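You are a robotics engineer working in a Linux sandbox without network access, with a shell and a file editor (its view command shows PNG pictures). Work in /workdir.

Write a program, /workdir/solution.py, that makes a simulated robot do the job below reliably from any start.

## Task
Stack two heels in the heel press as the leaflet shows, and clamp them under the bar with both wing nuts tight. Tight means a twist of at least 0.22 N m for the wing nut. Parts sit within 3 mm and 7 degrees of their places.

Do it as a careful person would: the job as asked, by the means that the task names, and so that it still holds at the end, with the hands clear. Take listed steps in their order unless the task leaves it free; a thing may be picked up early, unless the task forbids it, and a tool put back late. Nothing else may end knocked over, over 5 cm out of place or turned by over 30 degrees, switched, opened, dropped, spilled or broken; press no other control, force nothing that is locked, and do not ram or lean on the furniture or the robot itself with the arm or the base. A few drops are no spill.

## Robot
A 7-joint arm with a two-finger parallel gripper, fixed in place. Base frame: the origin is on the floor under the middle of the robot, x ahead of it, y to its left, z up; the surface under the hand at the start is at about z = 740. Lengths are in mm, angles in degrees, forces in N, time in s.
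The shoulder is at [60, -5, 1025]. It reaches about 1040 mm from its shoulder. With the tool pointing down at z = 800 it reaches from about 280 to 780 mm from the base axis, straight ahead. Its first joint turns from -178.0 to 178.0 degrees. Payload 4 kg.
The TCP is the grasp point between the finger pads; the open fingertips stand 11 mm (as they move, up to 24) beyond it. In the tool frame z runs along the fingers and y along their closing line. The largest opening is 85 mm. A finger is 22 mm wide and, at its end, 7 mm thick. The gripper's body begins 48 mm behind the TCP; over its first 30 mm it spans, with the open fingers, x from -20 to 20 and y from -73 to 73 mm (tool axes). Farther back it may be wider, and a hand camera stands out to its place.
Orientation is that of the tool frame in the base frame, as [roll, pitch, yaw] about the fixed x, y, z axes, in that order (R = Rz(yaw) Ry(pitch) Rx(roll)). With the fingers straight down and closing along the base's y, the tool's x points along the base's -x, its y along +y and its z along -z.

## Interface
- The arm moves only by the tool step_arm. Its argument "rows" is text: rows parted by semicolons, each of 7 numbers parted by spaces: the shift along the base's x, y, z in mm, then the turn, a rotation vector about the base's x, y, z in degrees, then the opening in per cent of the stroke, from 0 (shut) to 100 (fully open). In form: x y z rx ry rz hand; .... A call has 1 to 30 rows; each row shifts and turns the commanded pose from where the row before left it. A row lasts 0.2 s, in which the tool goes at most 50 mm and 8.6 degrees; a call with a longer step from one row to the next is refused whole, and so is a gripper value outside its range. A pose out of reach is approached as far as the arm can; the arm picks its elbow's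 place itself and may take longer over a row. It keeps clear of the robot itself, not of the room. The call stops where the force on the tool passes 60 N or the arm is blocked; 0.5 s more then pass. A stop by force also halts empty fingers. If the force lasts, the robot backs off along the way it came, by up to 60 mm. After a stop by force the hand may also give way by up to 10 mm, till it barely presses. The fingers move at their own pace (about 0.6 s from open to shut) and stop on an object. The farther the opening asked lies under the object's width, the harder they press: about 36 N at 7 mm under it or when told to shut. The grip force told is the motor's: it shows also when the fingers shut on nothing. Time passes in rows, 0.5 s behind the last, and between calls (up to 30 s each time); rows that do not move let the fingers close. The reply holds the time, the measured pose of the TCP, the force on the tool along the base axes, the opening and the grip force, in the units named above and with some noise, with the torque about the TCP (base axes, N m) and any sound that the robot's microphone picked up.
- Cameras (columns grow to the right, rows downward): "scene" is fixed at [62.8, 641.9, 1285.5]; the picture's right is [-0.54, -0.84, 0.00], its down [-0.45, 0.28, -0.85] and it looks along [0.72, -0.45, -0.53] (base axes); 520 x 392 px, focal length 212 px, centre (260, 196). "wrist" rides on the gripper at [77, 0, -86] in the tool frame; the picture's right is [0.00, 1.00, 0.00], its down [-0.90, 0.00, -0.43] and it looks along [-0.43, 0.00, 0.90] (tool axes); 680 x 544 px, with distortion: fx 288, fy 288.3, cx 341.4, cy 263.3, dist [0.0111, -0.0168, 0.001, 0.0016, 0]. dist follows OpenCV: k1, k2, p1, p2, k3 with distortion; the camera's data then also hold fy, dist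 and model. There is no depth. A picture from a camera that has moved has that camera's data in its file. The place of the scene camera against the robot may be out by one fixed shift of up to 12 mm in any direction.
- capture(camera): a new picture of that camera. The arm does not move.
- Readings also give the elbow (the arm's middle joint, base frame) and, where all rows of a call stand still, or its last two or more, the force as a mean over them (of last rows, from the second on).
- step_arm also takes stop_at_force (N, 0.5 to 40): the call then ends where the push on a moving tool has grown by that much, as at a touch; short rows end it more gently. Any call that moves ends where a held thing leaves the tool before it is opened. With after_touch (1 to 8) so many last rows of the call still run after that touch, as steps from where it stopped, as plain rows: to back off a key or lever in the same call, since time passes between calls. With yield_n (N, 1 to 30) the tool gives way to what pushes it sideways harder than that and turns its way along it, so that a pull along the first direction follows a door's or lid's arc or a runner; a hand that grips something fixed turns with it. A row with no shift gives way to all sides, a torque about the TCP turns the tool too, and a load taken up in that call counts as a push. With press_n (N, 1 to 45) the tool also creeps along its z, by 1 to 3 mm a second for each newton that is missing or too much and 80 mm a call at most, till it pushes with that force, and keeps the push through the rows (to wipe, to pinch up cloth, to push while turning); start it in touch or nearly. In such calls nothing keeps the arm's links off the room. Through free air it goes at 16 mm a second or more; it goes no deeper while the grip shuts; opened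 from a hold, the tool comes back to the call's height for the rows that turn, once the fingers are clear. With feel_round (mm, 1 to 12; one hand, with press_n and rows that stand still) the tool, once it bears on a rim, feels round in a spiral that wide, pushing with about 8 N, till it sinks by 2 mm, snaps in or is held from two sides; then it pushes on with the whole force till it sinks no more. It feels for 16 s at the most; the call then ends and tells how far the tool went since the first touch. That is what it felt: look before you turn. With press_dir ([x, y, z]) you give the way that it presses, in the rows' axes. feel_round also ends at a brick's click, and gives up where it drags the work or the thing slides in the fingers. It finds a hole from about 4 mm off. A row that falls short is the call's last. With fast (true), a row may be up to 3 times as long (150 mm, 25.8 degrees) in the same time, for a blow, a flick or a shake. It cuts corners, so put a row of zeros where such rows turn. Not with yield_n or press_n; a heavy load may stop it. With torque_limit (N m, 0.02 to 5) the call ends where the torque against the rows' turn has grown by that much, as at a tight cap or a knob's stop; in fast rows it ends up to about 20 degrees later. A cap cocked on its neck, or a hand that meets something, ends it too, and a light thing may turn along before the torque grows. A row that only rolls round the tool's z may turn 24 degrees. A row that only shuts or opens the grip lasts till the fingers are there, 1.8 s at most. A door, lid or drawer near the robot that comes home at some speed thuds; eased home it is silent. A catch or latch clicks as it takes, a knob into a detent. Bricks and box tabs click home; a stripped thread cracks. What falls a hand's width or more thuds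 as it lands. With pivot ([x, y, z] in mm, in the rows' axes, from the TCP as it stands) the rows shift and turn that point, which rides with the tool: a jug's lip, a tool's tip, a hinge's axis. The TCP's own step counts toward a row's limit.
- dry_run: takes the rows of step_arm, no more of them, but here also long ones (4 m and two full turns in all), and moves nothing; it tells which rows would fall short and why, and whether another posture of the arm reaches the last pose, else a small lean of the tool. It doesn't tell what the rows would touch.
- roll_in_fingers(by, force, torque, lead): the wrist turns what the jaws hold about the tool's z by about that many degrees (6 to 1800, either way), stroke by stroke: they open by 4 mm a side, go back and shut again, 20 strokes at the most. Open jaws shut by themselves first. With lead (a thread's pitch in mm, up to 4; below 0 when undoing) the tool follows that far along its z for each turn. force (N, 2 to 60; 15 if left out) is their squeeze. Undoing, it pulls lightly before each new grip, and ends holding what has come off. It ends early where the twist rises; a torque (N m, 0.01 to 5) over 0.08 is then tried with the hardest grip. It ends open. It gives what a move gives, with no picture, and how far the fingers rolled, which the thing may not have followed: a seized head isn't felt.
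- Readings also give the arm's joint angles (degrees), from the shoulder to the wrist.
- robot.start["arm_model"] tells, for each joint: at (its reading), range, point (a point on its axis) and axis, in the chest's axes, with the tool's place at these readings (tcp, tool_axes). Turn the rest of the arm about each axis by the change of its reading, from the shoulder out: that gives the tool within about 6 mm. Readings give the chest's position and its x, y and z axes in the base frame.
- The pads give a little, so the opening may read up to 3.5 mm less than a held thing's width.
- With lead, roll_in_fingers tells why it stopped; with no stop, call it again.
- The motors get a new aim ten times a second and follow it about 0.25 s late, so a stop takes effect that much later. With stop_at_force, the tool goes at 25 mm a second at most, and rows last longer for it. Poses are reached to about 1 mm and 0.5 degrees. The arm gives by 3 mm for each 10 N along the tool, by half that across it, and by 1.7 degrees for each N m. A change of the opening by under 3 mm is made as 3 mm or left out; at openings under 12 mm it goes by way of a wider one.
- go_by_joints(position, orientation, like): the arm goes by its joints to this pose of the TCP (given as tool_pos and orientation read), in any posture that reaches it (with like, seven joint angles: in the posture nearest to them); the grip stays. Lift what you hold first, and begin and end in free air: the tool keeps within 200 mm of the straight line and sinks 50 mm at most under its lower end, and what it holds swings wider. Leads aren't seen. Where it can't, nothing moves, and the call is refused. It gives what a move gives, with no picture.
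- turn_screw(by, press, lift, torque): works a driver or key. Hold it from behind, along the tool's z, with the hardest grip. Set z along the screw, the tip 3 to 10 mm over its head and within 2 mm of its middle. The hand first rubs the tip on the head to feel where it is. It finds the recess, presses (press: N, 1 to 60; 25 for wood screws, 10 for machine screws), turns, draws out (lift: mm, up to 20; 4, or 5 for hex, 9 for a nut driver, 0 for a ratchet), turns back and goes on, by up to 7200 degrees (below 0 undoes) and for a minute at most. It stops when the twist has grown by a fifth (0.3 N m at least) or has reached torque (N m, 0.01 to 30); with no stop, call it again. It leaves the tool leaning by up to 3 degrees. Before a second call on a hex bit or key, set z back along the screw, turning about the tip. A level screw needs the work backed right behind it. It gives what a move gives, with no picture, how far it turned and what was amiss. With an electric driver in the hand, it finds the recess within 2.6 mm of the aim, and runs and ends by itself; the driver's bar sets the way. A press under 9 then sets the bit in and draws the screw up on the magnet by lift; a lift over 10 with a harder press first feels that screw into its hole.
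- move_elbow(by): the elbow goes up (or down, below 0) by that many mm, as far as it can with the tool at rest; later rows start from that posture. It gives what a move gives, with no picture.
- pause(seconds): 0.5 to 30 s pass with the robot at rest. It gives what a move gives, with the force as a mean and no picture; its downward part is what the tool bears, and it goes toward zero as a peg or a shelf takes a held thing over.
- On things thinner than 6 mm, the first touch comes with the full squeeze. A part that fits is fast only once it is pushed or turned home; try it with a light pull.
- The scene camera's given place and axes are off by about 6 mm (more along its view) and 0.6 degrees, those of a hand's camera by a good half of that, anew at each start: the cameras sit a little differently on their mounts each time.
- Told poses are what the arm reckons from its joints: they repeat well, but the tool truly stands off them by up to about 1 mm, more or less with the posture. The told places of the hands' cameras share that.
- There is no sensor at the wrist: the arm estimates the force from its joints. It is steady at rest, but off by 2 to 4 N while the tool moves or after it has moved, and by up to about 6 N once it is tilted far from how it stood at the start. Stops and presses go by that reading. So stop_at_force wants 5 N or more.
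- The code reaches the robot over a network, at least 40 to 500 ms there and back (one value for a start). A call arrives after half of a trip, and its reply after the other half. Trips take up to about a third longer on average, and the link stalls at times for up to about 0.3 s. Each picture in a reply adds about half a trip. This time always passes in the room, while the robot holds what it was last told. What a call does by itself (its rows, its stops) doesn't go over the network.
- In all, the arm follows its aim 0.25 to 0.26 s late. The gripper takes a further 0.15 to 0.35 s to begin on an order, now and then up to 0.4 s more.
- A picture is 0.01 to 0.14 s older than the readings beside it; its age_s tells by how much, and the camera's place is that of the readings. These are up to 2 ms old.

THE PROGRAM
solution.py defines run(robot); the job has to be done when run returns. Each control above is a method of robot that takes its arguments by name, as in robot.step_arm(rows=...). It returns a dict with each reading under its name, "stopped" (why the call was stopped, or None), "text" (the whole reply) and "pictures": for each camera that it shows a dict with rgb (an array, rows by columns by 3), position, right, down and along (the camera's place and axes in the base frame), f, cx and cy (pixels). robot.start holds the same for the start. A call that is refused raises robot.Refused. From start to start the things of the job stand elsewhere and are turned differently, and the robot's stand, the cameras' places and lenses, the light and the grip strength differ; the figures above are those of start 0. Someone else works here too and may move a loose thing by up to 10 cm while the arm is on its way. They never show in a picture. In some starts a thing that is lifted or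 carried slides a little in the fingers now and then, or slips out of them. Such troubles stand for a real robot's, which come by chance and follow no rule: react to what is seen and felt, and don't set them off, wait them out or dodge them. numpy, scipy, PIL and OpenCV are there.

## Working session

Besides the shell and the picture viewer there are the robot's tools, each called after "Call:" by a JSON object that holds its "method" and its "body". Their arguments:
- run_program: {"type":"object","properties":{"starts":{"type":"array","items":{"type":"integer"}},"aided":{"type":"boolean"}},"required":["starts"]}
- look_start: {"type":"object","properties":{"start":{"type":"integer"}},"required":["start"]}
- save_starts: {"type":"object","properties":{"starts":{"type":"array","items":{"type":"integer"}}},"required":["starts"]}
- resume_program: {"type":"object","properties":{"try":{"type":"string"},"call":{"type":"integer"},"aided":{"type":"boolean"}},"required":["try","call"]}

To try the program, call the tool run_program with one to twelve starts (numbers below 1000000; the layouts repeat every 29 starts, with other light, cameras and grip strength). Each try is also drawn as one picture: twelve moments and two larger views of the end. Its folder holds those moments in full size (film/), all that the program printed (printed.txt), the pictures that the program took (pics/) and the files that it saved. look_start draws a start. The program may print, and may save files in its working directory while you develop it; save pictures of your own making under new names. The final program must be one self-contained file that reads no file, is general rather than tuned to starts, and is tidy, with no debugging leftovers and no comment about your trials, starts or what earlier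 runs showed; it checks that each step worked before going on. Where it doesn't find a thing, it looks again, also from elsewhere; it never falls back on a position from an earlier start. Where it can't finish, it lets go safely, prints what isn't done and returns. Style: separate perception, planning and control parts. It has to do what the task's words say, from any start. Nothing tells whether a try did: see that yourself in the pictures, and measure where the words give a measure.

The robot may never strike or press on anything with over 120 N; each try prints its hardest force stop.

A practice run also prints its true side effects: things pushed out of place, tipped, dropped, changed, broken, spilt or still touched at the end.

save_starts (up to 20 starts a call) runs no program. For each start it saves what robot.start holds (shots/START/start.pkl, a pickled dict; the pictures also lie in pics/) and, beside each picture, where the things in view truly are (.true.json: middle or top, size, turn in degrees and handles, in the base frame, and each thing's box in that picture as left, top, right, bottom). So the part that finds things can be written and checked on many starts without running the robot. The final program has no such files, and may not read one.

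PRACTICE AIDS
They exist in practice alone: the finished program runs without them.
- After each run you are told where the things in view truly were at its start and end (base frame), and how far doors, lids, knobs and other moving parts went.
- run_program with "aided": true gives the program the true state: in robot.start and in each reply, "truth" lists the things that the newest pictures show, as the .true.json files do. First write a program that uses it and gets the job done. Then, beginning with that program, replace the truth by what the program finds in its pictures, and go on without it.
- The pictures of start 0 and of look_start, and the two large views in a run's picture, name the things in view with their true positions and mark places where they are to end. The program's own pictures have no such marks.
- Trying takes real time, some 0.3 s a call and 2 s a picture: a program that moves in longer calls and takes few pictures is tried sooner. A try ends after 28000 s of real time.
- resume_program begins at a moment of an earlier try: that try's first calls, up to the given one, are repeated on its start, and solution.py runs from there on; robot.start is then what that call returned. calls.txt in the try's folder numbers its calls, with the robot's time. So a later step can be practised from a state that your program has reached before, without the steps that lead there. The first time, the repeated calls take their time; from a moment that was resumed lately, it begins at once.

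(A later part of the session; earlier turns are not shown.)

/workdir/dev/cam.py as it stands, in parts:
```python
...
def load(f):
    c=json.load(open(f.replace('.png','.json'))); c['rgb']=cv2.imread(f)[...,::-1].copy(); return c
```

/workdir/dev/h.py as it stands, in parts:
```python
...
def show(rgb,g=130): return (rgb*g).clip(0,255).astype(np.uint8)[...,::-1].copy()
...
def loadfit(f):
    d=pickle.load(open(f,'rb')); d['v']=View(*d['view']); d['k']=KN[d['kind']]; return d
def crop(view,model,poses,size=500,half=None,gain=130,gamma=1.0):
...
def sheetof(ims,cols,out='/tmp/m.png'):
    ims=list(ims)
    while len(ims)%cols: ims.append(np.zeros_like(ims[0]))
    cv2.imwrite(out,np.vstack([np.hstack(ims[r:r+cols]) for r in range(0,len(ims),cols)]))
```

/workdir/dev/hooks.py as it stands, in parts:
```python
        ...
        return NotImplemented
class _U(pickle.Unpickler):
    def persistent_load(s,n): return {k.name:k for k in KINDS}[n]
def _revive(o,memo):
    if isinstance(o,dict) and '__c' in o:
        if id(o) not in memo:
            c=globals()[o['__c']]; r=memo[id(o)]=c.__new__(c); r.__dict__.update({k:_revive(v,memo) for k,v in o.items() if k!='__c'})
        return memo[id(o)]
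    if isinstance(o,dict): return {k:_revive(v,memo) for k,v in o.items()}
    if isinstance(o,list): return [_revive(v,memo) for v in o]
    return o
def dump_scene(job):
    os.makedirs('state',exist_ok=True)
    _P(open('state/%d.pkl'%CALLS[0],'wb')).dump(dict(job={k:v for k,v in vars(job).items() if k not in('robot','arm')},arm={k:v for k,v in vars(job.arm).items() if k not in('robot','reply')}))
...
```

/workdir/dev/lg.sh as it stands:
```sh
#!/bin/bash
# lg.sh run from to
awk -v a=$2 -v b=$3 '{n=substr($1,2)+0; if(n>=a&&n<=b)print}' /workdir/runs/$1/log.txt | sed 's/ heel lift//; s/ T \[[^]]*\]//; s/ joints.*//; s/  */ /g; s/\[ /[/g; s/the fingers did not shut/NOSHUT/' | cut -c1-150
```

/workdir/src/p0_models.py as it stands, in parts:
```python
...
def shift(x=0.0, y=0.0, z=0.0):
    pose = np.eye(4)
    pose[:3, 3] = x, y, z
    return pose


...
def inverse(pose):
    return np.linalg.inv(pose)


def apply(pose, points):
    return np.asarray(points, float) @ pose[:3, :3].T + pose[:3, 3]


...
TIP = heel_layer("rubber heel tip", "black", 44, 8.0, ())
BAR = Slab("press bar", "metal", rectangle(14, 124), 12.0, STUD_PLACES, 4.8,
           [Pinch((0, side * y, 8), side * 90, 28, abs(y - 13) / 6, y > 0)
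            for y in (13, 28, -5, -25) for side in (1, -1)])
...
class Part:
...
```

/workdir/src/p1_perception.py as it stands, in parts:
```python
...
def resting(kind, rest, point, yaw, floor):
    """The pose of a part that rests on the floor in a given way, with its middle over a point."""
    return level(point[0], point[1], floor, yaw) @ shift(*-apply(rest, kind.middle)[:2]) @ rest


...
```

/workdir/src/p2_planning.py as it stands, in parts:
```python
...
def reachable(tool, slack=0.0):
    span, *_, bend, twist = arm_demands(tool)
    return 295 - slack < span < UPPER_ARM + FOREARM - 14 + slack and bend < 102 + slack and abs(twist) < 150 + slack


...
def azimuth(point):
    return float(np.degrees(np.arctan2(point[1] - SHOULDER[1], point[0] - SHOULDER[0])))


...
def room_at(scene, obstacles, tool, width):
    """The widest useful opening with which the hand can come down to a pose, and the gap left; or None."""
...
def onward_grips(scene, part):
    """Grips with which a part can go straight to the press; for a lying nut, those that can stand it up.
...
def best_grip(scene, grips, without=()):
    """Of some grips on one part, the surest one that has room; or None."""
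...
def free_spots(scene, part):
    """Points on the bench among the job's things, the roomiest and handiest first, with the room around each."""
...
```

Call:
{"method": "run_program", "body": {"starts": [2,6,7,8,9,10,11,12]}}

```text
start 2: the program ran to its end; ended at 667 s after 265 calls; force stops 0; side effects: hl bar is still touched; picture: runs/026_start2/film.png
truly, at the start (base frame, mm): largest heel lift middle [316.0, 514.0, 744.0], turned -70.0 degrees; large heel lift middle [547.0, 168.0, 744.0], turned 21.0 degrees; medium heel lift middle [283.0, 621.0, 744.0], turned 11.0 degrees; small heel lift middle [480.0, 96.0, 744.0], turned -176.0 degrees; rubber heel tip middle [194.0, 486.0, 744.0], turned -90.0 degrees; largest heel lift middle [725.0, 166.0, 744.0], turned -22.0 degrees; large heel lift middle [211.0, 718.0, 744.0], turned 162.0 degrees; medium heel lift middle [334.0, 262.0, 744.0], turned 169.0 degrees; small heel lift middle [67.0, 545.0, 744.0], turned 10.0 degrees; rubber heel tip middle [686.0, 53.0, 744.0], turned 142.0 degrees; press bar middle [355.0, 337.0, 746.0], turned -45.0 degrees; wing nut middle [567.0, 347.0, 748.0], turned 143.0 degrees; wing nut middle [501.0, 464.0, 748.0], turned -150.0 degrees; marking pen middle [-104.0, 688.0, 821.0], turned 135.0 degrees
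truly, at the end (base frame, mm): largest heel lift middle [418.0, 412.0, 760.0], turned -45.0 degrees; large heel lift middle [417.0, 410.0, 769.0], turned -45.0 degrees; medium heel lift middle [415.0, 408.0, 778.0], turned -45.0 degrees; small heel lift middle [479.0, 343.0, 787.0], turned -45.0 degrees; rubber heel tip middle [412.0, 407.0, 796.0], turned -44.0 degrees; largest heel lift middle [483.0, 347.0, 760.0], turned -45.0 degrees; large heel lift middle [482.0, 345.0, 769.0], turned -45.0 degrees; medium heel lift middle [480.0, 345.0, 778.0], turned -45.0 degrees; small heel lift middle [414.0, 407.0, 787.0], turned -45.0 degrees; rubber heel tip middle [478.0, 341.0, 796.0], turned -46.0 degrees; press bar middle [357.0, 338.0, 843.0], turned -48.0 degrees; wing nut middle [567.0, 347.0, 748.0], turned 143.0 degrees; wing nut middle [501.0, 464.0, 748.0], turned -150.0 degrees; heel leaflet middle [665.0, 494.0, 873.0], turned -44.0 degrees
Trouble: the arm did not get through (stopped in row 7: the held thing left the tool; the commanded pose is now the measured one).
Trouble: the arm did not get through (stopped in row 10: the held thing left the tool; the commanded pose is now the measured one).
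Trouble: the arm did not get through (stopped in row 6: the held thing left the tool; the commanded pose is now the measured one).
Trouble: the arm did not get through (stopped in row 7: the held thing left the tool; the commanded pose is now the measured one).
Trouble: no free spot was found for the press bar.
Trouble: no free spot was found for the press bar.
Trouble: no free spot was found for the press bar.
Trouble: no free spot was found for the press bar.
Trouble: no free spot was found for the press bar.
Trouble: no free spot was found for the press bar.
Trouble: no free spot was found for the press bar.
Trouble: no free spot was found for the press bar.
Trouble: no free spot was found for the press bar.
Trouble: no free spot was found for the press bar.
Trouble: no free spot was found for the press bar.
Trouble: no free spot was found for the press bar.
Trouble: no free spot was found for the press bar.
Not done: fit the press bar; fit the wing nut on the left; fit the wing nut on the right; tighten the wing nuts.

start 6: the program ran to its end; ended at 1147 s after 480 calls; force stops 0; side effects: none; picture: runs/026_start6/film.png
truly, at the start (base frame, mm): largest heel lift middle [697.0, 206.0, 744.0], turned -93.0 degrees; large heel lift middle [752.0, -236.0, 744.0], turned 35.0 degrees; medium heel lift middle [574.0, 372.0, 744.0], turned -20.0 degrees; small heel lift middle [648.0, -197.0, 744.0], turned 97.0 degrees; rubber heel tip middle [703.0, 295.0, 744.0], turned 58.0 degrees; largest heel lift middle [651.0, -295.0, 744.0], turned -111.0 degrees; large heel lift middle [825.0, 211.0, 744.0], turned 71.0 degrees; medium heel lift middle [557.0, -359.0, 744.0], turned -5.0 degrees; small heel lift middle [615.0, 262.0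, 744.0], turned 173.0 degrees; rubber heel tip middle [756.0, -324.0, 744.0], turned 11.0 degrees; press bar middle [541.0, 23.0, 746.0], turned 84.0 degrees; wing nut middle [493.0, 201.0, 748.0], turned 153.0 degrees; wing nut middle [749.0, 48.0, 748.0], turned 93.0 degrees
truly, at the end (base frame, mm): largest heel lift middle [687.0, 46.0, 760.0], turned -90.0 degrees; large heel lift middle [685.0, 45.0, 769.0], turned -90.0 degrees; medium heel lift middle [683.0, 45.0, 778.0], turned -90.0 degrees; small heel lift middle [680.0, -46.0, 787.0], turned -90.0 degrees; rubber heel tip middle [679.0, 45.0, 795.0], turned -90.0 degrees; largest heel lift middle [687.0, -47.0, 760.0], turned -90.0 degrees; large heel lift middle [685.0, -47.0, 769.0], turned -90.0 degrees; medium heel lift middle [683.0, -47.0, 778.0], turned -90.0 degrees; small heel lift middle [680.0, 46.0, 787.0], turned -90.0 degrees; rubber heel tip middle [679.0, -46.0, 795.0], turned -89.0 degrees; press bar middle [679.0, 0.0, 805.0], turned 90.0 degrees; wing nut middle [680.0, -108.0, 822.0], turned -141.0 degrees; wing nut middle [680.0, 108.0, 822.0], turned 137.0 degrees; heel leaflet middle [955.0, -78.0, 873.0], turned -97.0 degrees
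Trouble: the rubber heel tip did not go down into its place.
Both heels are stacked and clamped, and both wing nuts are tight.

start 7: the program ran to its end; ended at 1159 s after 465 calls; force stops 0; side effects: none; picture: runs/026_start7/film.png
truly, at the start (base frame, mm): largest heel lift middle [634.0, 141.0, 744.0], turned 19.0 degrees; large heel lift middle [478.0, -154.0, 744.0], turned 158.0 degrees; medium heel lift middle [760.0, 197.0, 744.0], turned 175.0 degrees; small heel lift middle [672.0, -265.0, 744.0], turned 64.0 degrees; rubber heel tip middle [475.0, -2.0, 744.0], turned 62.0 degrees; largest heel lift middle [599.0, -350.0, 744.0], turned -89.0 degrees; large heel lift middle [659.0, 316.0, 744.0], turned 47.0 degrees; medium heel lift middle [488.0, -244.0, 744.0], turned -83.0 degrees; small heel lift middle [542.0, 176.0, 744.0], turned -106.0 degrees; rubber heel tip middle [755.0, -137.0, 744.0], turned 179.0 degrees; press bar middle [458.0, 218.0, 746.0], turned -101.0 degrees; wing nut middle [742.0, -70.0, 748.0], turned -60.0 degrees; wing nut middle [503.0, -410.0, 748.0], turned 48.0 degrees
truly, at the end (base frame, mm): largest heel lift middle [637.0, -96.0, 760.0], turned -90.0 degrees; large heel lift middle [635.0, -96.0, 769.0], turned -90.0 degrees; medium heel lift middle [633.0, -4.0, 778.0], turned -90.0 degrees; small heel lift middle [630.0, -96.0, 787.0], turned -89.0 degrees; rubber heel tip middle [629.0, -5.0, 795.0], turned -90.0 degrees; largest heel lift middle [637.0, -4.0, 760.0], turned -90.0 degrees; large heel lift middle [634.0, -4.0, 769.0], turned -90.0 degrees; medium heel lift middle [633.0, -97.0, 778.0], turned -90.0 degrees; small heel lift middle [630.0, -4.0, 787.0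], turned -90.0 degrees; rubber heel tip middle [630.0, -96.0, 795.0], turned -89.0 degrees; press bar middle [630.0, -49.0, 805.0], turned 90.0 degrees; wing nut middle [630.0, 58.0, 822.0], turned -157.0 degrees; wing nut middle [630.0, -158.0, 822.0], turned 125.0 degrees; heel leaflet middle [913.0, -103.0, 873.0], turned -87.0 degrees
Trouble: the fingers did not shut on the largest heel lift as they should.
Trouble: the rubber heel tip has slid toward the fingertips.
Both heels are stacked and clamped, and both wing nuts are tight.

start 8: the program ran to its end; ended at 1097 s after 452 calls; force stops 0; side effects: none; picture: runs/026_start8/film.png
truly, at the start (base frame, mm): largest heel lift middle [426.0, 263.0, 744.0], turned -110.0 degrees; large heel lift middle [450.0, -172.0, 744.0], turned 87.0 degrees; medium heel lift middle [356.0, 408.0, 744.0], turned -104.0 degrees; small heel lift middle [612.0, -33.0, 744.0], turned 92.0 degrees; rubber heel tip middle [505.0, 304.0, 744.0], turned 84.0 degrees; largest heel lift middle [577.0, -190.0, 744.0], turned -88.0 degrees; large heel lift middle [542.0, 470.0, 744.0], turned 55.0 degrees; medium heel lift middle [510.0, -92.0, 744.0], turned 117.0 degrees; small heel lift middle [473.0, 376.0, 744.0], turned -169.0 degrees; rubber heel tip middle [681.0, -286.0, 744.0], turned 71.0 degrees; press bar middle [414.0, 56.0, 746.0], turned -87.0 degrees; wing nut middle [578.0, 385.0, 748.0], turned -175.0 degrees; wing nut middle [502.0, -286.0, 748.0], turned 88.0 degrees
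truly, at the end (base frame, mm): largest heel lift middle [537.0, 147.0, 760.0], turned -90.0 degrees; large heel lift middle [535.0, 54.0, 769.0], turned -90.0 degrees; medium heel lift middle [533.0, 146.0, 778.0], turned -90.0 degrees; small heel lift middle [530.0, 53.0, 787.0], turned -89.0 degrees; rubber heel tip middle [529.0, 146.0, 795.0], turned -91.0 degrees; largest heel lift middle [537.0, 54.0, 760.0], turned -90.0 degrees; large heel lift middle [535.0, 145.0, 769.0], turned -90.0 degrees; medium heel lift middle [532.0, 54.0, 778.0], turned -90.0 degrees; small heel lift middle [530.0, 146.0, 787.0], turned -90.0 degrees; rubber heel tip middle [529.0, 53.0, 795.0], turned -91.0 degrees; press bar middle [529.0, 100.0, 805.0], turned -90.0 degrees; wing nut middle [530.0, 208.0, 822.0], turned 159.0 degrees; wing nut middle [530.0, -8.0, 822.0], turned 124.0 degrees; heel leaflet middle [792.0, 58.0, 873.0], turned -79.0 degrees
Both heels are stacked and clamped, and both wing nuts are tight.

start 9: the program ran to its end; ended at 1133 s after 500 calls; force stops 0; side effects: none; picture: runs/026_start9/film.png
truly, at the start (base frame, mm): largest heel lift middle [793.0, 431.0, 744.0], turned -39.0 degrees; large heel lift middle [645.0, -182.0, 744.0], turned 138.0 degrees; medium heel lift middle [707.0, 229.0, 744.0], turned -168.0 degrees; small heel lift middle [512.0, -165.0, 744.0], turned -74.0 degrees; rubber heel tip middle [579.0, 287.0, 744.0], turned 37.0 degrees; largest heel lift middle [788.0, -238.0, 744.0], turned -100.0 degrees; large heel lift middle [587.0, 374.0, 744.0], turned 49.0 degrees; medium heel lift middle [431.0, 94.0, 744.0], turned 15.0 degrees; small heel lift middle [485.0, 235.0, 744.0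], turned 97.0 degrees; rubber heel tip middle [477.0, -244.0, 744.0], turned -44.0 degrees; press bar middle [533.0, 67.0, 746.0], turned 91.0 degrees; wing nut middle [451.0, 432.0, 748.0], turned -72.0 degrees; wing nut middle [620.0, -325.0, 748.0], turned -23.0 degrees
truly, at the end (base frame, mm): largest heel lift middle [637.0, 4.0, 760.0], turned -90.0 degrees; large heel lift middle [635.0, 4.0, 769.0], turned -90.0 degrees; medium heel lift middle [632.0, 96.0, 778.0], turned -90.0 degrees; small heel lift middle [630.0, 4.0, 787.0], turned -90.0 degrees; rubber heel tip middle [630.0, 95.0, 795.0], turned -90.0 degrees; largest heel lift middle [637.0, 95.0, 760.0], turned -90.0 degrees; large heel lift middle [635.0, 96.0, 769.0], turned -90.0 degrees; medium heel lift middle [633.0, 3.0, 778.0], turned -90.0 degrees; small heel lift middle [630.0, 96.0, 787.0], turned -90.0 degrees; rubber heel tip middle [630.0, 3.0, 795.0], turned -91.0 degrees; press bar middle [630.0, 49.0, 805.0], turned 90.0 degrees; wing nut middle [630.0, -58.0, 822.0], turned 133.0 degrees; wing nut middle [630.0, 158.0, 822.0], turned -160.0 degrees; heel leaflet middle [911.0, 78.0, 873.0], turned -80.0 degrees
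Trouble: the arm did not get through (stopped in row 7: the held thing left the tool; the commanded pose is now the measured one).
Trouble: the arm did not get through (stopped in row 8: the held thing left the tool; the commanded pose is now the measured one).
Trouble: the fingers did not shut on the small heel lift as they should.
Both heels are stacked and clamped, and both wing nuts are tight.

start 10: the program ran to its end; ended at 1070 s after 463 calls; force stops 0; side effects: none; picture: runs/026_start10/film.png
truly, at the start (base frame, mm): largest heel lift middle [559.0, 391.0, 744.0], turned 24.0 degrees; large heel lift middle [718.0, -45.0, 744.0], turned -130.0 degrees; medium heel lift middle [480.0, 439.0, 744.0], turned 80.0 degrees; small heel lift middle [651.0, 304.0, 744.0], turned -50.0 degrees; rubber heel tip middle [348.0, 237.0, 744.0], turned 145.0 degrees; largest heel lift middle [800.0, -2.0, 744.0], turned -19.0 degrees; large heel lift middle [614.0, 536.0, 744.0], turned -40.0 degrees; medium heel lift middle [612.0, -37.0, 744.0], turned 38.0 degrees; small heel lift middle [327.0, 504.0, 744.0], turned 92.0 degrees; rubber heel tip middle [743.0, -138.0, 744.0], turned -114.0 degrees; press bar middle [492.0, 130.0, 746.0], turned -28.0 degrees; wing nut middle [396.0, 343.0, 748.0], turned -177.0 degrees; wing nut middle [742.0, 121.0, 748.0], turned 66.0 degrees; marking pen middle [37.0, 547.0, 821.0], turned 135.0 degrees; right jig template middle [160.0, 677.0, 769.0], turned 45.0 degrees
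truly, at the end (base frame, mm): largest heel lift middle [559.0, 271.0, 760.0], turned -45.0 degrees; large heel lift middle [558.0, 270.0, 769.0], turned -45.0 degrees; medium heel lift middle [556.0, 268.0, 778.0], turned -45.0 degrees; small heel lift middle [619.0, 201.0, 787.0], turned -45.0 degrees; rubber heel tip middle [553.0, 265.0, 795.0], turned -44.0 degrees; largest heel lift middle [624.0, 206.0, 760.0], turned -45.0 degrees; large heel lift middle [622.0, 205.0, 769.0], turned -45.0 degrees; medium heel lift middle [621.0, 203.0, 778.0], turned -45.0 degrees; small heel lift middle [554.0, 266.0, 787.0], turned -45.0 degrees; rubber heel tip middle [618.0, 200.0, 795.0], turned -44.0 degrees; press bar middle [586.0, 233.0, 805.0], turned 135.0 degrees; wing nut middle [663.0, 157.0, 822.0], turned -158.0 degrees; wing nut middle [511.0, 310.0, 822.0], turned 159.0 degrees; heel leaflet middle [844.0, 379.0, 873.0], turned -33.0 degrees
Trouble: the press bar has slid toward the fingertips.
Both heels are stacked and clamped, and both wing nuts are tight.

start 11: the program ran to its end; ended at 1200 s after 485 calls; force stops 0; side effects: none; picture: runs/026_start11/film.png
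truly, at the start (base frame, mm): largest heel lift middle [643.0, 489.0, 744.0], turned 11.0 degrees; large heel lift middle [637.0, -99.0, 744.0], turned 80.0 degrees; medium heel lift middle [717.0, 345.0, 744.0], turned 70.0 degrees; small heel lift middle [467.0, 2.0, 744.0], turned -18.0 degrees; rubber heel tip middle [500.0, 313.0, 744.0], turned -174.0 degrees; largest heel lift middle [804.0, -132.0, 744.0], turned -49.0 degrees; large heel lift middle [588.0, 387.0, 744.0], turned -94.0 degrees; medium heel lift middle [716.0, 84.0, 744.0], turned 81.0 degrees; small heel lift middle [492.0, 462.0, 744.0], turned -127.0 degrees; rubber heel tip middle [512.0, -128.0, 744.0], turned 61.0 degrees; press bar middle [543.0, 107.0, 746.0], turned -94.0 degrees; wing nut middle [643.0, 300.0, 748.0], turned 86.0 degrees; wing nut middle [726.0, 215.0, 748.0], turned 141.0 degrees
truly, at the end (base frame, mm): largest heel lift middle [637.0, 54.0, 760.0], turned -90.0 degrees; large heel lift middle [635.0, 146.0, 769.0], turned -90.0 degrees; medium heel lift middle [633.0, 146.0, 778.0], turned -90.0 degrees; small heel lift middle [631.0, 146.0, 787.0], turned -90.0 degrees; rubber heel tip middle [630.0, 146.0, 795.0], turned -89.0 degrees; largest heel lift middle [637.0, 145.0, 760.0], turned -90.0 degrees; large heel lift middle [635.0, 54.0, 769.0], turned -90.0 degrees; medium heel lift middle [633.0, 53.0, 778.0], turned -90.0 degrees; small heel lift middle [631.0, 54.0, 787.0], turned -90.0 degrees; rubber heel tip middle [630.0, 53.0, 795.0], turned -90.0 degrees; press bar middle [631.0, 99.0, 805.0], turned 90.0 degrees; wing nut middle [630.0, 208.0, 822.0], turned -157.0 degrees; wing nut middle [630.0, -8.0, 822.0], turned 139.0 degrees;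 heel leaflet middle [895.0, 208.0, 873.0], turned -81.0 degrees
Trouble: the arm did not get through (stopped in row 12: the held thing left the tool; the commanded pose is now the measured one).
Both heels are stacked and clamped, and both wing nuts are tight.

start 12: the program ran to its end; ended at 1080 s after 474 calls; force stops 0; side effects: none; picture: runs/026_start12/film.png
truly, at the start (base frame, mm): largest heel lift middle [309.0, 613.0, 744.0], turned -71.0 degrees; large heel lift middle [663.0, -91.0, 744.0], turned 114.0 degrees; medium heel lift middle [327.0, 495.0, 744.0], turned 48.0 degrees; small heel lift middle [825.0, -14.0, 744.0], turned -140.0 degrees; rubber heel tip middle [421.0, 418.0, 744.0], turned -175.0 degrees; largest heel lift middle [816.0, 116.0, 744.0], turned -71.0 degrees; large heel lift middle [329.0, 315.0, 744.0], turned 151.0 degrees; medium heel lift middle [755.0, 48.0, 744.0], turned -145.0 degrees; small heel lift middle [257.0, 436.0, 744.0], turned -89.0 degrees; rubber heel tip middle [660.0, 74.0, 744.0], turned 68.0 degrees; press bar middle [422.0, 122.0, 746.0], turned 134.0 degrees; wing nut middle [161.0, 397.0, 748.0], turned 77.0 degrees; wing nut middle [465.0, 177.0, 748.0], turned -66.0 degrees
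truly, at the end (base frame, mm): largest heel lift middle [489.0, 271.0, 760.0], turned -45.0 degrees; large heel lift middle [487.0, 270.0, 769.0], turned -45.0 degrees; medium heel lift middle [551.0, 203.0, 778.0], turned -45.0 degrees; small heel lift middle [548.0, 201.0, 787.0], turned -45.0 degrees; rubber heel tip middle [482.0, 266.0, 795.0], turned -44.0 degrees; largest heel lift middle [554.0, 206.0, 760.0], turned -45.0 degrees; large heel lift middle [551.0, 204.0, 769.0], turned -45.0 degrees; medium heel lift middle [485.0, 268.0, 778.0], turned -45.0 degrees; small heel lift middle [483.0, 267.0, 787.0], turned -45.0 degrees; rubber heel tip middle [549.0, 200.0, 795.0], turned -46.0 degrees; press bar middle [516.0, 234.0, 805.0], turned 135.0 degrees; wing nut middle [440.0, 310.0, 822.0], turned -127.0 degrees; wing nut middle [592.0, 157.0, 822.0], turned -155.0 degrees; heel leaflet middle [717.0, 427.0, 873.0], turned -32.0 degrees
Both heels are stacked and clamped, and both wing nuts are tight.
```

```bash
cd /workdir; for s in 2 6 7 9 10 11; do echo "== $s"; grep -n -B3 -A1 "TROUBLE in advance" runs/026_start$s/log.txt | grep -v "TROUBLE in take" | sed 's/^[0-9]*[-:]//; s/ heel lift//; s/ T \[[^]]*\]//; s/ joints.*//; s/  */ /g; s/\[ /[/g; s/; the commanded.*//; s/the arm did not get through//' | cut -c1-130 | head -24; done
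```

```text
== 2
[43] stop_a=8 pos [725.1, 165.7, 759.7] F [-0.7, -0.8, 1.5] w 73.2 
[45] pos [724.8, 165.6, 844.1] F [1.0, 0.4, 0.3] w 50.5 stopped in row 7: the held thing left the tool
[45] TROUBLE in advance  (stopped in row 7: the held thing left the tool
[45] RECOVER 50.5 50 True
-
[165] held small sup 0.98 seen 0.95 moved [-1.12 0.08 0.65 0.16 -0.44 0.32] w 46.8
[166] pos [479.4, 198.3, 863.5] F [-0.7, -0.6, 1.1] w 38.1 stopped in row 10: the held thing left the tool
[166] SOUND heard: thud
[166] TROUBLE in advance  (stopped in row 10: the held thing left the tool
[166] RECOVER 38.1 38 True
-
[225] stop_a=8 pos [346.4, 345.5, 764.2] F [0.0, -0.4, 1.5] w 37.2 
[227] pos [346.8, 345.3, 830.9] F [-0.4, 0.5, 0.4] w 19.2 stopped in row 6: the held thing left the tool
[227] TROUBLE in advance  (stopped in row 6: the held thing left the tool
[227] RECOVER 19.2 19 True
-
[238] stop_a=8 pos [365.2, 328.7, 764.7] F [0.0, -0.9, 1.3] w 33.2 
[240] pos [365.6, 329.0, 846.3] F [0.9, 0.6, 0.7] w 19.2 stopped in row 7: the held thing left the tool
[240] TROUBLE in advance  (stopped in row 7: the held thing left the tool
[240] RECOVER 19.2 19 True
-
[248] take press bar [357.76 338.7 744.84] slant 0 tilt -15 pinch -90 28 open 33.0
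[251] stop_a=8 pos [367.7, 327.1, 766.4] F [-0.1, -0.1, 0.6] w 33.2 
[253] TROUBLE in set_down no free spot was found for the press bar
== 6
[206] stop_a=10 pos [680.2, -47.5, 819.5] F [-1.7, 0.1, 0.3] w 43.2 stopped in row 8: touch
[209] held rubber heel tip sup 0.79 seen 0.92 moved [0.26 -0.13 -0.22 0.5 2.45 -0.55] w 43.2
[211] stop_a=10 pos [680.6, -47.5, 819.5] F [-1.8, 0.1, -0.5] w 43.2 stopped in row 8: touch
[212] TROUBLE in advance the rubber heel tip did not go down into its place
[212] RECOVER 43.2 36 True
== 7
[42] take largest [633.52 141.26 743.95] slant 0 tilt 0 pinch -90 59 open 73.0
[45] stop_a=8 pos [633.4, 141.1, 760.5] F [1.2, -0.9, -0.5] w 73.3 
[46] TROUBLE in advance the fingers did not shut on the largest as they should
[46] RECOVER 50.4 50 False
-
[163] take rubber heel tip [754.62 -137.01 744.29] slant 0 tilt 10 pinch 90 45 open 59.0
[167] stop_a=8 pos [752.8, -136.8, 765.1] F [1.3, 0.5, 0.4] w 58.9 
[170] held rubber heel tip sup 0.96 seen 0.90 moved [-0.63 0.3 0.62 0.28 1.36 0.76] w 43.2
[170] TROUBLE in advance the rubber heel tip has slid toward the fingertips
[170] RECOVER 43.2 36 True
== 9
[100] stop_a=8 pos [644.2, -181.9, 761.1] F [1.9, -1.3, 0.1] w 69.2 
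[102] pos [643.9, -182.3, 849.2] F [0.0, -0.5, -0.8] w 46.0 stopped in row 7: the held thing left the tool
[102] TROUBLE in advance  (stopped in row 7: the held thing left the tool
[102] RECOVER 46.0 46 True
-
[160] stop_a=8 pos [484.5, 234.6, 762.5] F [1.3, -1.3, -0.2] w 61.2 
[162] pos [484.7, 234.6, 865.3] F [0.5, -0.2, -0.9] w 36.0 stopped in row 8: the held thing left the tool
[162] TROUBLE in advance  (stopped in row 8: the held thing left the tool
[162] RECOVER 36.0 38 True
-
[169] take small [511.39 -164.86 744.85] slant 0 tilt 10 pinch -90 47 open 61.0
[172] stop_a=8 pos [511.1, -163.5, 764.3] F [0.4, 0.8, 0.4] w 60.8 
[173] TROUBLE in advance the fingers did not shut on the small as they should
[173] RECOVER 38.0 38 False
== 10
[194] take press bar [492.08 130.4 745.1 ] slant 0 tilt 0 pinch -90 28 open 42.0
[197] stop_a=8 pos [503.4, 124.3, 764.4] F [0.5, 0.2, 3.4] w 42.0 
[200] held press bar sup 0.97 seen 0.59 moved [1.11 -0.05 5.71 -0.27 0.94 -0.1 ] w 28.1
[200] TROUBLE in advance the press bar has slid toward the fingertips
[200] RECOVER 28.1 19 True
== 11
[158] stop_a=8 pos [491.8, 461.5, 762.7] F [-0.7, -1.1, -2.5] w 61.1 
[161] held small sup 0.90 seen 0.92 moved [-0.48 0.64 0.78 0.45 0.29 -0.21] w 46.4
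[162] pos [623.2, 161.8, 864.6] F [0.4, -1.5, -1.4] w 36.0 stopped in row 12: the held thing left the tool
[162] TROUBLE in advance  (stopped in row 12: the held thing left the tool
[162] RECOVER 36.0 38 True
```

```bash
cd /workdir; dev/lg.sh 026_start11 162 185 | cut -c1-200 | head -20; echo; dev/lg.sh 026_start2 166 182 | head; echo; dev/lg.sh 026_start2 217 253 | grep -v TROUBLE; echo;  dev/lg.sh 026_start6 186 230 | grep -v TROUBLE
```

```text
[162] pos [623.2, 161.8, 864.6] F [0.4, -1.5, -1.4] w 36.0 stopped in row 12: the held thing left the tool
[162] TROUBLE in advance the arm did not get through (stopped in row 12: the held thing left the tool; the commanded pose is now the measured one)
[162] RECOVER 36.0 38 True
[164] search [[623. 162. 865.]] missing ['small']
[166] parts rubber[500, 313] small[467, 3] press[543, 107] wing[642, 301] wing[726, 215] rubber[513, -128] small[590, 360]
[166] === advance small 0 clock 381.5 real 320
[169] rest aim small moved [-0.37 -0.16 -0.16 -0.01 -0.02 0.54]
[169] take small [466.89 2.45 744.52] slant 0 tilt 0 pinch -90 47 open 61.0
[172] stop_a=8 pos [466.9, 2.7, 762.0] F [-1.4, -1.3, -1.5] w 60.8 
[175] held small sup 0.94 seen 0.95 moved [-1.05 0.07 0.89 -0.19 -0.32 -0.11] w 46.7
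[177] held small sup 0.94 seen 0.95 moved [0.02 0.04 0.07 -0.2 0.35 0.1 ] w 46.7
[179] stop_a=10 pos [630.6, 145.4, 805.6] F [-2.6, -2.0, 7.2] w 46.7 
[182] stacked small sup 1.00 seen 1.00 moved [-0.43 -0.29 -0.19 -0.02 0.01 -0.05]
[182] === advance small 1 clock 416.8 real 345
[185] rest aim small moved [0.71 -0.3 -0.07 0. -0. 0.11]
[185] take small [590.92 359.69 744.58] slant 0 tilt 10 pinch 90 47 open 61.0

[166] pos [479.4, 198.3, 863.5] F [-0.7, -0.6, 1.1] w 38.1 stopped in row 10: the held thing left the tool
[166] SOUND heard: thud
[166] TROUBLE in advance the arm did not get through (stopped in row 10: the held thing left the tool; the commanded pose is now the measured one)
[166] RECOVER 38.1 38 True
[168] search [[479. 198. 864.]] missing ['small']
[170] parts rubber[194, 485] press[355, 337] wing[567, 347] rubber[686, 54] wing[501, 463] small[479, 176]
[170] === advance small 1 clock 335.7 real 295
[173] rest aim small moved [0.03 -0.34 -0.02 0. 0. -0.15]
[173] take small [478.91 175.61 744.44] slant 0 tilt 10 pinch 90 47 open 61.0
[176] stop_a=8 pos [478.1, 175.1, 763.0] F [0.7, 0.1, 0.9] w 60.8 

[219] stacked rubber heel tip sup 1.00 seen 1.00 moved [-0.39 -0.74 -0.66 -0.03 -0.01 -0.46]
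[219] === advance press bar 0 clock 424.1 real 369
[222] rest aim press bar moved [0.57 -0.03 -0.45 -0.12 -0.11 -0.02]
[222] take press bar [355.59 336.64 745.21] slant 0 tilt 0 pinch 90 28 open 37.0
[225] stop_a=8 pos [346.4, 345.5, 764.2] F [0.0, -0.4, 1.5] w 37.2 
[227] pos [346.8, 345.3, 830.9] F [-0.4, 0.5, 0.4] w 19.2 stopped in row 6: the held thing left the tool
[227] RECOVER 19.2 19 True
[230] search [[347. 345. 831.]] missing ['press bar']
[232] parts wing[567, 347] wing[501, 463] press[356, 338]
[232] === advance press bar 0 clock 450.1 real 385
[235] rest aim press bar moved [0.28 -0.08 -0.88 0.06 0.05 -0.04]
[235] take press bar [356.44 337.96 744.99] slant 0 tilt 0 pinch -90 28 open 33.0
[238] stop_a=8 pos [365.2, 328.7, 764.7] F [0.0, -0.9, 1.3] w 33.2 
[240] pos [365.6, 329.0, 846.3] F [0.9, 0.6, 0.7] w 19.2 stopped in row 7: the held thing left the tool
[240] RECOVER 19.2 19 True
[243] search [[366. 329. 846.]] missing ['press bar']
[245] parts wing[568, 346] wing[501, 463] press[358, 339]
[245] === advance press bar 0 clock 477.1 real 401
[248] rest aim press bar moved [-0.28 0.07 -0.81 0.12 0.1 -0.01]
[248] take press bar [357.76 338.7 744.84] slant 0 tilt -15 pinch -90 28 open 33.0
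[251] stop_a=8 pos [367.7, 327.1, 766.4] F [-0.1, -0.1, 0.6] w 33.2 
[253] RECOVER 27.9 19 True

[187] stop_a=6 pos [598.2, -220.5, 765.4] F [-1.8, 0.0, 0.0] w 43.2 stopped in row 19: touch
[189] set down [599.35 -220.96 744.43] slant 0
[189] === advance rubber heel tip 1 clock 396.8 real 331
[191] rest aim rubber heel tip moved [0.09 0.1 -0.36 -0.01 -0.01 -0.02]
[191] take rubber heel tip [599.44 -220.86 744.07] slant 0 tilt 0 pinch -90 45 open 59.0
[194] stop_a=8 pos [599.5, -220.7, 763.0] F [-0.8, 0.5, 0.5] w 59.1 
[197] held rubber heel tip sup 0.98 seen 0.92 moved [-1.52 0.17 0.78 -0.27 1.52 -0.45] w 43.2
[199] held rubber heel tip sup 0.76 seen 0.92 moved [-0.06 0.03 0.02 -0.13 -0.49 -0.12] w 43.2
[201] stop_a=10 pos [680.9, -47.9, 819.5] F [-1.8, -0.1, 1.5] w 43.2 stopped in row 8: touch
[204] held rubber heel tip sup 0.79 seen 0.92 moved [-0.14 0.05 0.05 -1.67 -2.2 0.1 ] w 43.2
[206] stop_a=10 pos [680.2, -47.5, 819.5] F [-1.7, 0.1, 0.3] w 43.2 stopped in row 8: touch
[209] held rubber heel tip sup 0.79 seen 0.92 moved [0.26 -0.13 -0.22 0.5 2.45 -0.55] w 43.2
[211] stop_a=10 pos [680.6, -47.5, 819.5] F [-1.8, 0.1, -0.5] w 43.2 stopped in row 8: touch
[212] RECOVER 43.2 36 True
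[216] stop_a=6 pos [599.5, -219.4, 764.2] F [-0.3, 1.1, 1.7] w 43.2 stopped in row 18: touch
[218] set down [598.56 -220.75 744.49] slant 0
[218] search [[681. -48. 865.]] missing []
[220] parts press[542, 22] wing[749, 49] wing[494, 199] rubber[600, -220]
[220] === advance rubber heel tip 1 clock 458.7 real 384
[222] rest aim rubber heel tip moved [-1.33 0.18 -0.41 -0.02 0. -0.01]
[222] take rubber heel tip [599.1 -219.97 744.05] slant 0 tilt 0 pinch 90 45 open 59.0
[225] stop_a=8 pos [598.7, -220.4, 762.7] F [-1.5, -0.2, -0.1] w 59.1 
[228] held rubber heel tip sup 0.87 seen 0.89 moved [-1.15 0.6 0.76 0.33 1.63 0.48] w 43.2
```

```bash
cd /workdir; cat > dev/t_bias.py <<'E'
exec(open('/workdir/dev/h.py').read())
import re
for run in sys.argv[1:]:
    fs=sorted(glob.glob(f'runs/{run}/fits/*.pkl')); rows=[]; first=None
    for f in fs:
        d=pickle.load(open(f,'rb')); T=inverse(d['view'][1])
        if 'rest' in f: first=None
        if 'held' in f:
            P=shift(*d['pinch']['point'])
            if first is None: first=T@d['expected']@P
            last=T@d['pose']@P
        if 'stack' in f and first is not None and d['kind']!='press bar':
            rows.append((*(last-first)[[0,2],3],(T@d['pose']-T@d['expected'])[0,3],d['kind'].startswith('rub')))
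    r=np.array(rows); L=r[r[:,3]==0]
    print(run,'lifts held dx,dz',L[:,:2].mean(0),'sd',L[:,:2].std(0),'stacked dx %.2f sd %.2f'%(L[:,2].mean(),L[:,2].std()),'| tips',r[r[:,3]==1][:,[0,2]].ravel())
E
python3 dev/t_bias.py 025_start{2,3,4,5} 026_start{2,6,7,8,9,10,11,12}
```

```text
025_start2 lifts held dx,dz [-0.75  0.38] sd [0.38 0.4 ] stacked dx 0.34 sd 0.46 | tips [-0.2   0.5  -0.12  0.43]
025_start3 lifts held dx,dz [-0.12  0.19] sd [0.27 0.27] stacked dx 0.19 sd 0.32 | tips [-0.17 -0.4  -0.1  -0.04]
025_start4 lifts held dx,dz [-0.49  0.35] sd [0.3  0.31] stacked dx 0.45 sd 0.21 | tips [-0.83  0.34 -0.88  0.45]
025_start5 lifts held dx,dz [-1.19  0.03] sd [0.34 0.39] stacked dx 0.55 sd 0.25 | tips []
026_start2 lifts held dx,dz [-0.68  0.39] sd [0.64 0.41] stacked dx 0.28 sd 0.44 | tips [-0.2   0.83  0.05  0.26]
026_start6 lifts held dx,dz [-1.01  0.33] sd [0.52 0.45] stacked dx 0.66 sd 0.28 | tips [-1.09  0.25 -1.23  0.43]
026_start7 lifts held dx,dz [-0.13  0.2 ] sd [0.48 0.33] stacked dx 0.12 sd 0.41 | tips [-1.17  0.55 -0.33  0.59]
026_start8 lifts held dx,dz [-0.83 -0.1 ] sd [0.51 0.3 ] stacked dx 0.37 sd 0.19 | tips [-1.17 -0.27 -1.49  0.17]
026_start9 lifts held dx,dz [-0.75 -0.15] sd [0.41 0.55] stacked dx 0.41 sd 0.20 | tips [-1.03  0.66 -1.16  0.25]
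026_start10 lifts held dx,dz [0.06 0.32] sd [0.2  0.33] stacked dx -0.22 sd 0.16 | tips [ 0.47  0.02 -0.73  0.65]
026_start11 lifts held dx,dz [-0.58  0.31] sd [0.31 0.48] stacked dx 0.32 sd 0.10 | tips [-1.1   0.48 -0.84  0.6 ]
026_start12 lifts held dx,dz [-0.25  0.27] sd [0.49 0.54] stacked dx 0.44 sd 0.19 | tips [-0.59  0.69 -0.78  0.24]
```

```bash
cd /workdir; cat >> dev/h.py <<'E'
_H=open('/workdir/dev/hooks.py').read(); exec(_H[_H.index('class _U('):_H.index('def dump_scene')])
def state(path):
    d=_revive(_U(open(path,'rb')).load(),{}); return d['job'],d['arm']
E
cat > /tmp/t.py <<'E'
exec(open('/workdir/dev/h.py').read())
j,a=state('runs/026_start2/state/253.pkl'); sc=j['scene']; L=j['load']; part=L.part
S=free_spots(sc,part); print(len(S)); P=inverse(sc.press)
print(apply(P,S)[:,:2].round().astype(int).tolist()[:40]); print(apply(P,np.c_[sc.footing,0*sc.footing[:,0]])[:,:2].round().astype(int).tolist(), apply(P,part.middle))
obstacles=sc.obstacles([part]); tree=cKDTree(obstacles[:,:2]); from collections import Counter; C=Counter()
for spot in S[:150]:
  for yaw in azimuth(spot)+np.arange(0,360,30):
    there=Part(BAR,resting(BAR,np.eye(4),spot,yaw,sc.floor)); tool=there.pose@inverse(L.held)
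    if not reachable(tool): C['unreach']+=1; continue
    if tree.query(apply(there.pose,BAR.hull)[:,:2])[0].min()<15: C['near']+=1; continue
    room=room_at(sc,obstacles,tool,28)
    if not room or room[1]<=4: C['room %s'%(room and round(room[1],1))]+=1; continue
    o=best_grip(sc,onward_grips(sc,there),[part]); C[str(o and (o.opening,o.tilt))]+=1
print(C)
E
python3 /tmp/t.py
```

```text
290
[[-60, 220], [-80, 260], [-60, 240], [-80, 240], [-80, 220], [-40, 220], [-100, 280], [-80, 280], [-100, 300], [-60, 260], [-100, 260], [-60, -220], [-80, -240], [-40, 240], [-100, 240], [-80, -220], [-100, 220], [-100, 200], [-20, 220], [-80, -260], [-80, 300], [-60, 280], [-100, 320], [-60, -240], [-40, 260], [-100, -240], [-40, -220], [-100, -220], [-20, 240], [-100, -200], [0, 220], [-100, -260], [-80, -280], [-60, 300], [-60, -260], [-80, 320], [-40, 280], [-100, 340], [-40, -240], [-20, 260]]
[[54, -134], [54, 134], [-54, 134], [-54, -134], [-72, -218], [80, 409], [10, 191], [-96, 257], [-145, 388], [62, 288], [52, -345], [-156, -1], [-88, 38], [69, -105], [-54, -397], [104, 24], [-171, -222], [50, -347], [-39, 341], [-114, -163], [-86, 38], [-84, 37]] [-84.63  37.35 -11.06]
Counter({'(42.0, 0)': 1114, 'near': 456, 'unreach': 177, 'room None': 52, 'room 1.6': 1})
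```

```bash
cd /workdir; ls runs/025_start5/pics | sed -n 40,50p | tr '\n' ' '; python3 - <<'E'
exec(open('/workdir/dev/h.py').read())
import os
ims=[]
for r in ('026_start6','026_start8','026_start9','026_start10','026_start11','026_start12'):
    for f in sorted(glob.glob(f'runs/{r}/fits/*rest.pkl')):
        d=pickle.load(open(f,'rb'))
        if d['kind'].startswith('rubber') and d['pose'] is not None:
            d=loadfit(f); ims.append(crop(d['v'],TIP.edges,[d['pose']],260,gain=220,gamma=0.8)); break
for r in ('026_start6','026_start8','026_start9','026_start10','026_start11','026_start12'):
    f=[f for f in sorted(glob.glob(f'runs/{r}/fits/*stack.pkl'))][-1]; d=loadfit(f); ims.append(cv2.resize(show(d['v'].rgb,140),(260,208))); ims[-1]=cv2.copyMakeBorder(ims[-1],0,52,0,0,0)
sheetof(ims,6)
E
```

```text
080_wrist.png 086_wrist.json 086_wrist.png 090_wrist.json 090_wrist.png 098_wrist.json 098_wrist.png 104_wrist.json 104_wrist.png 107_wrist.json 107_wrist.png 
```

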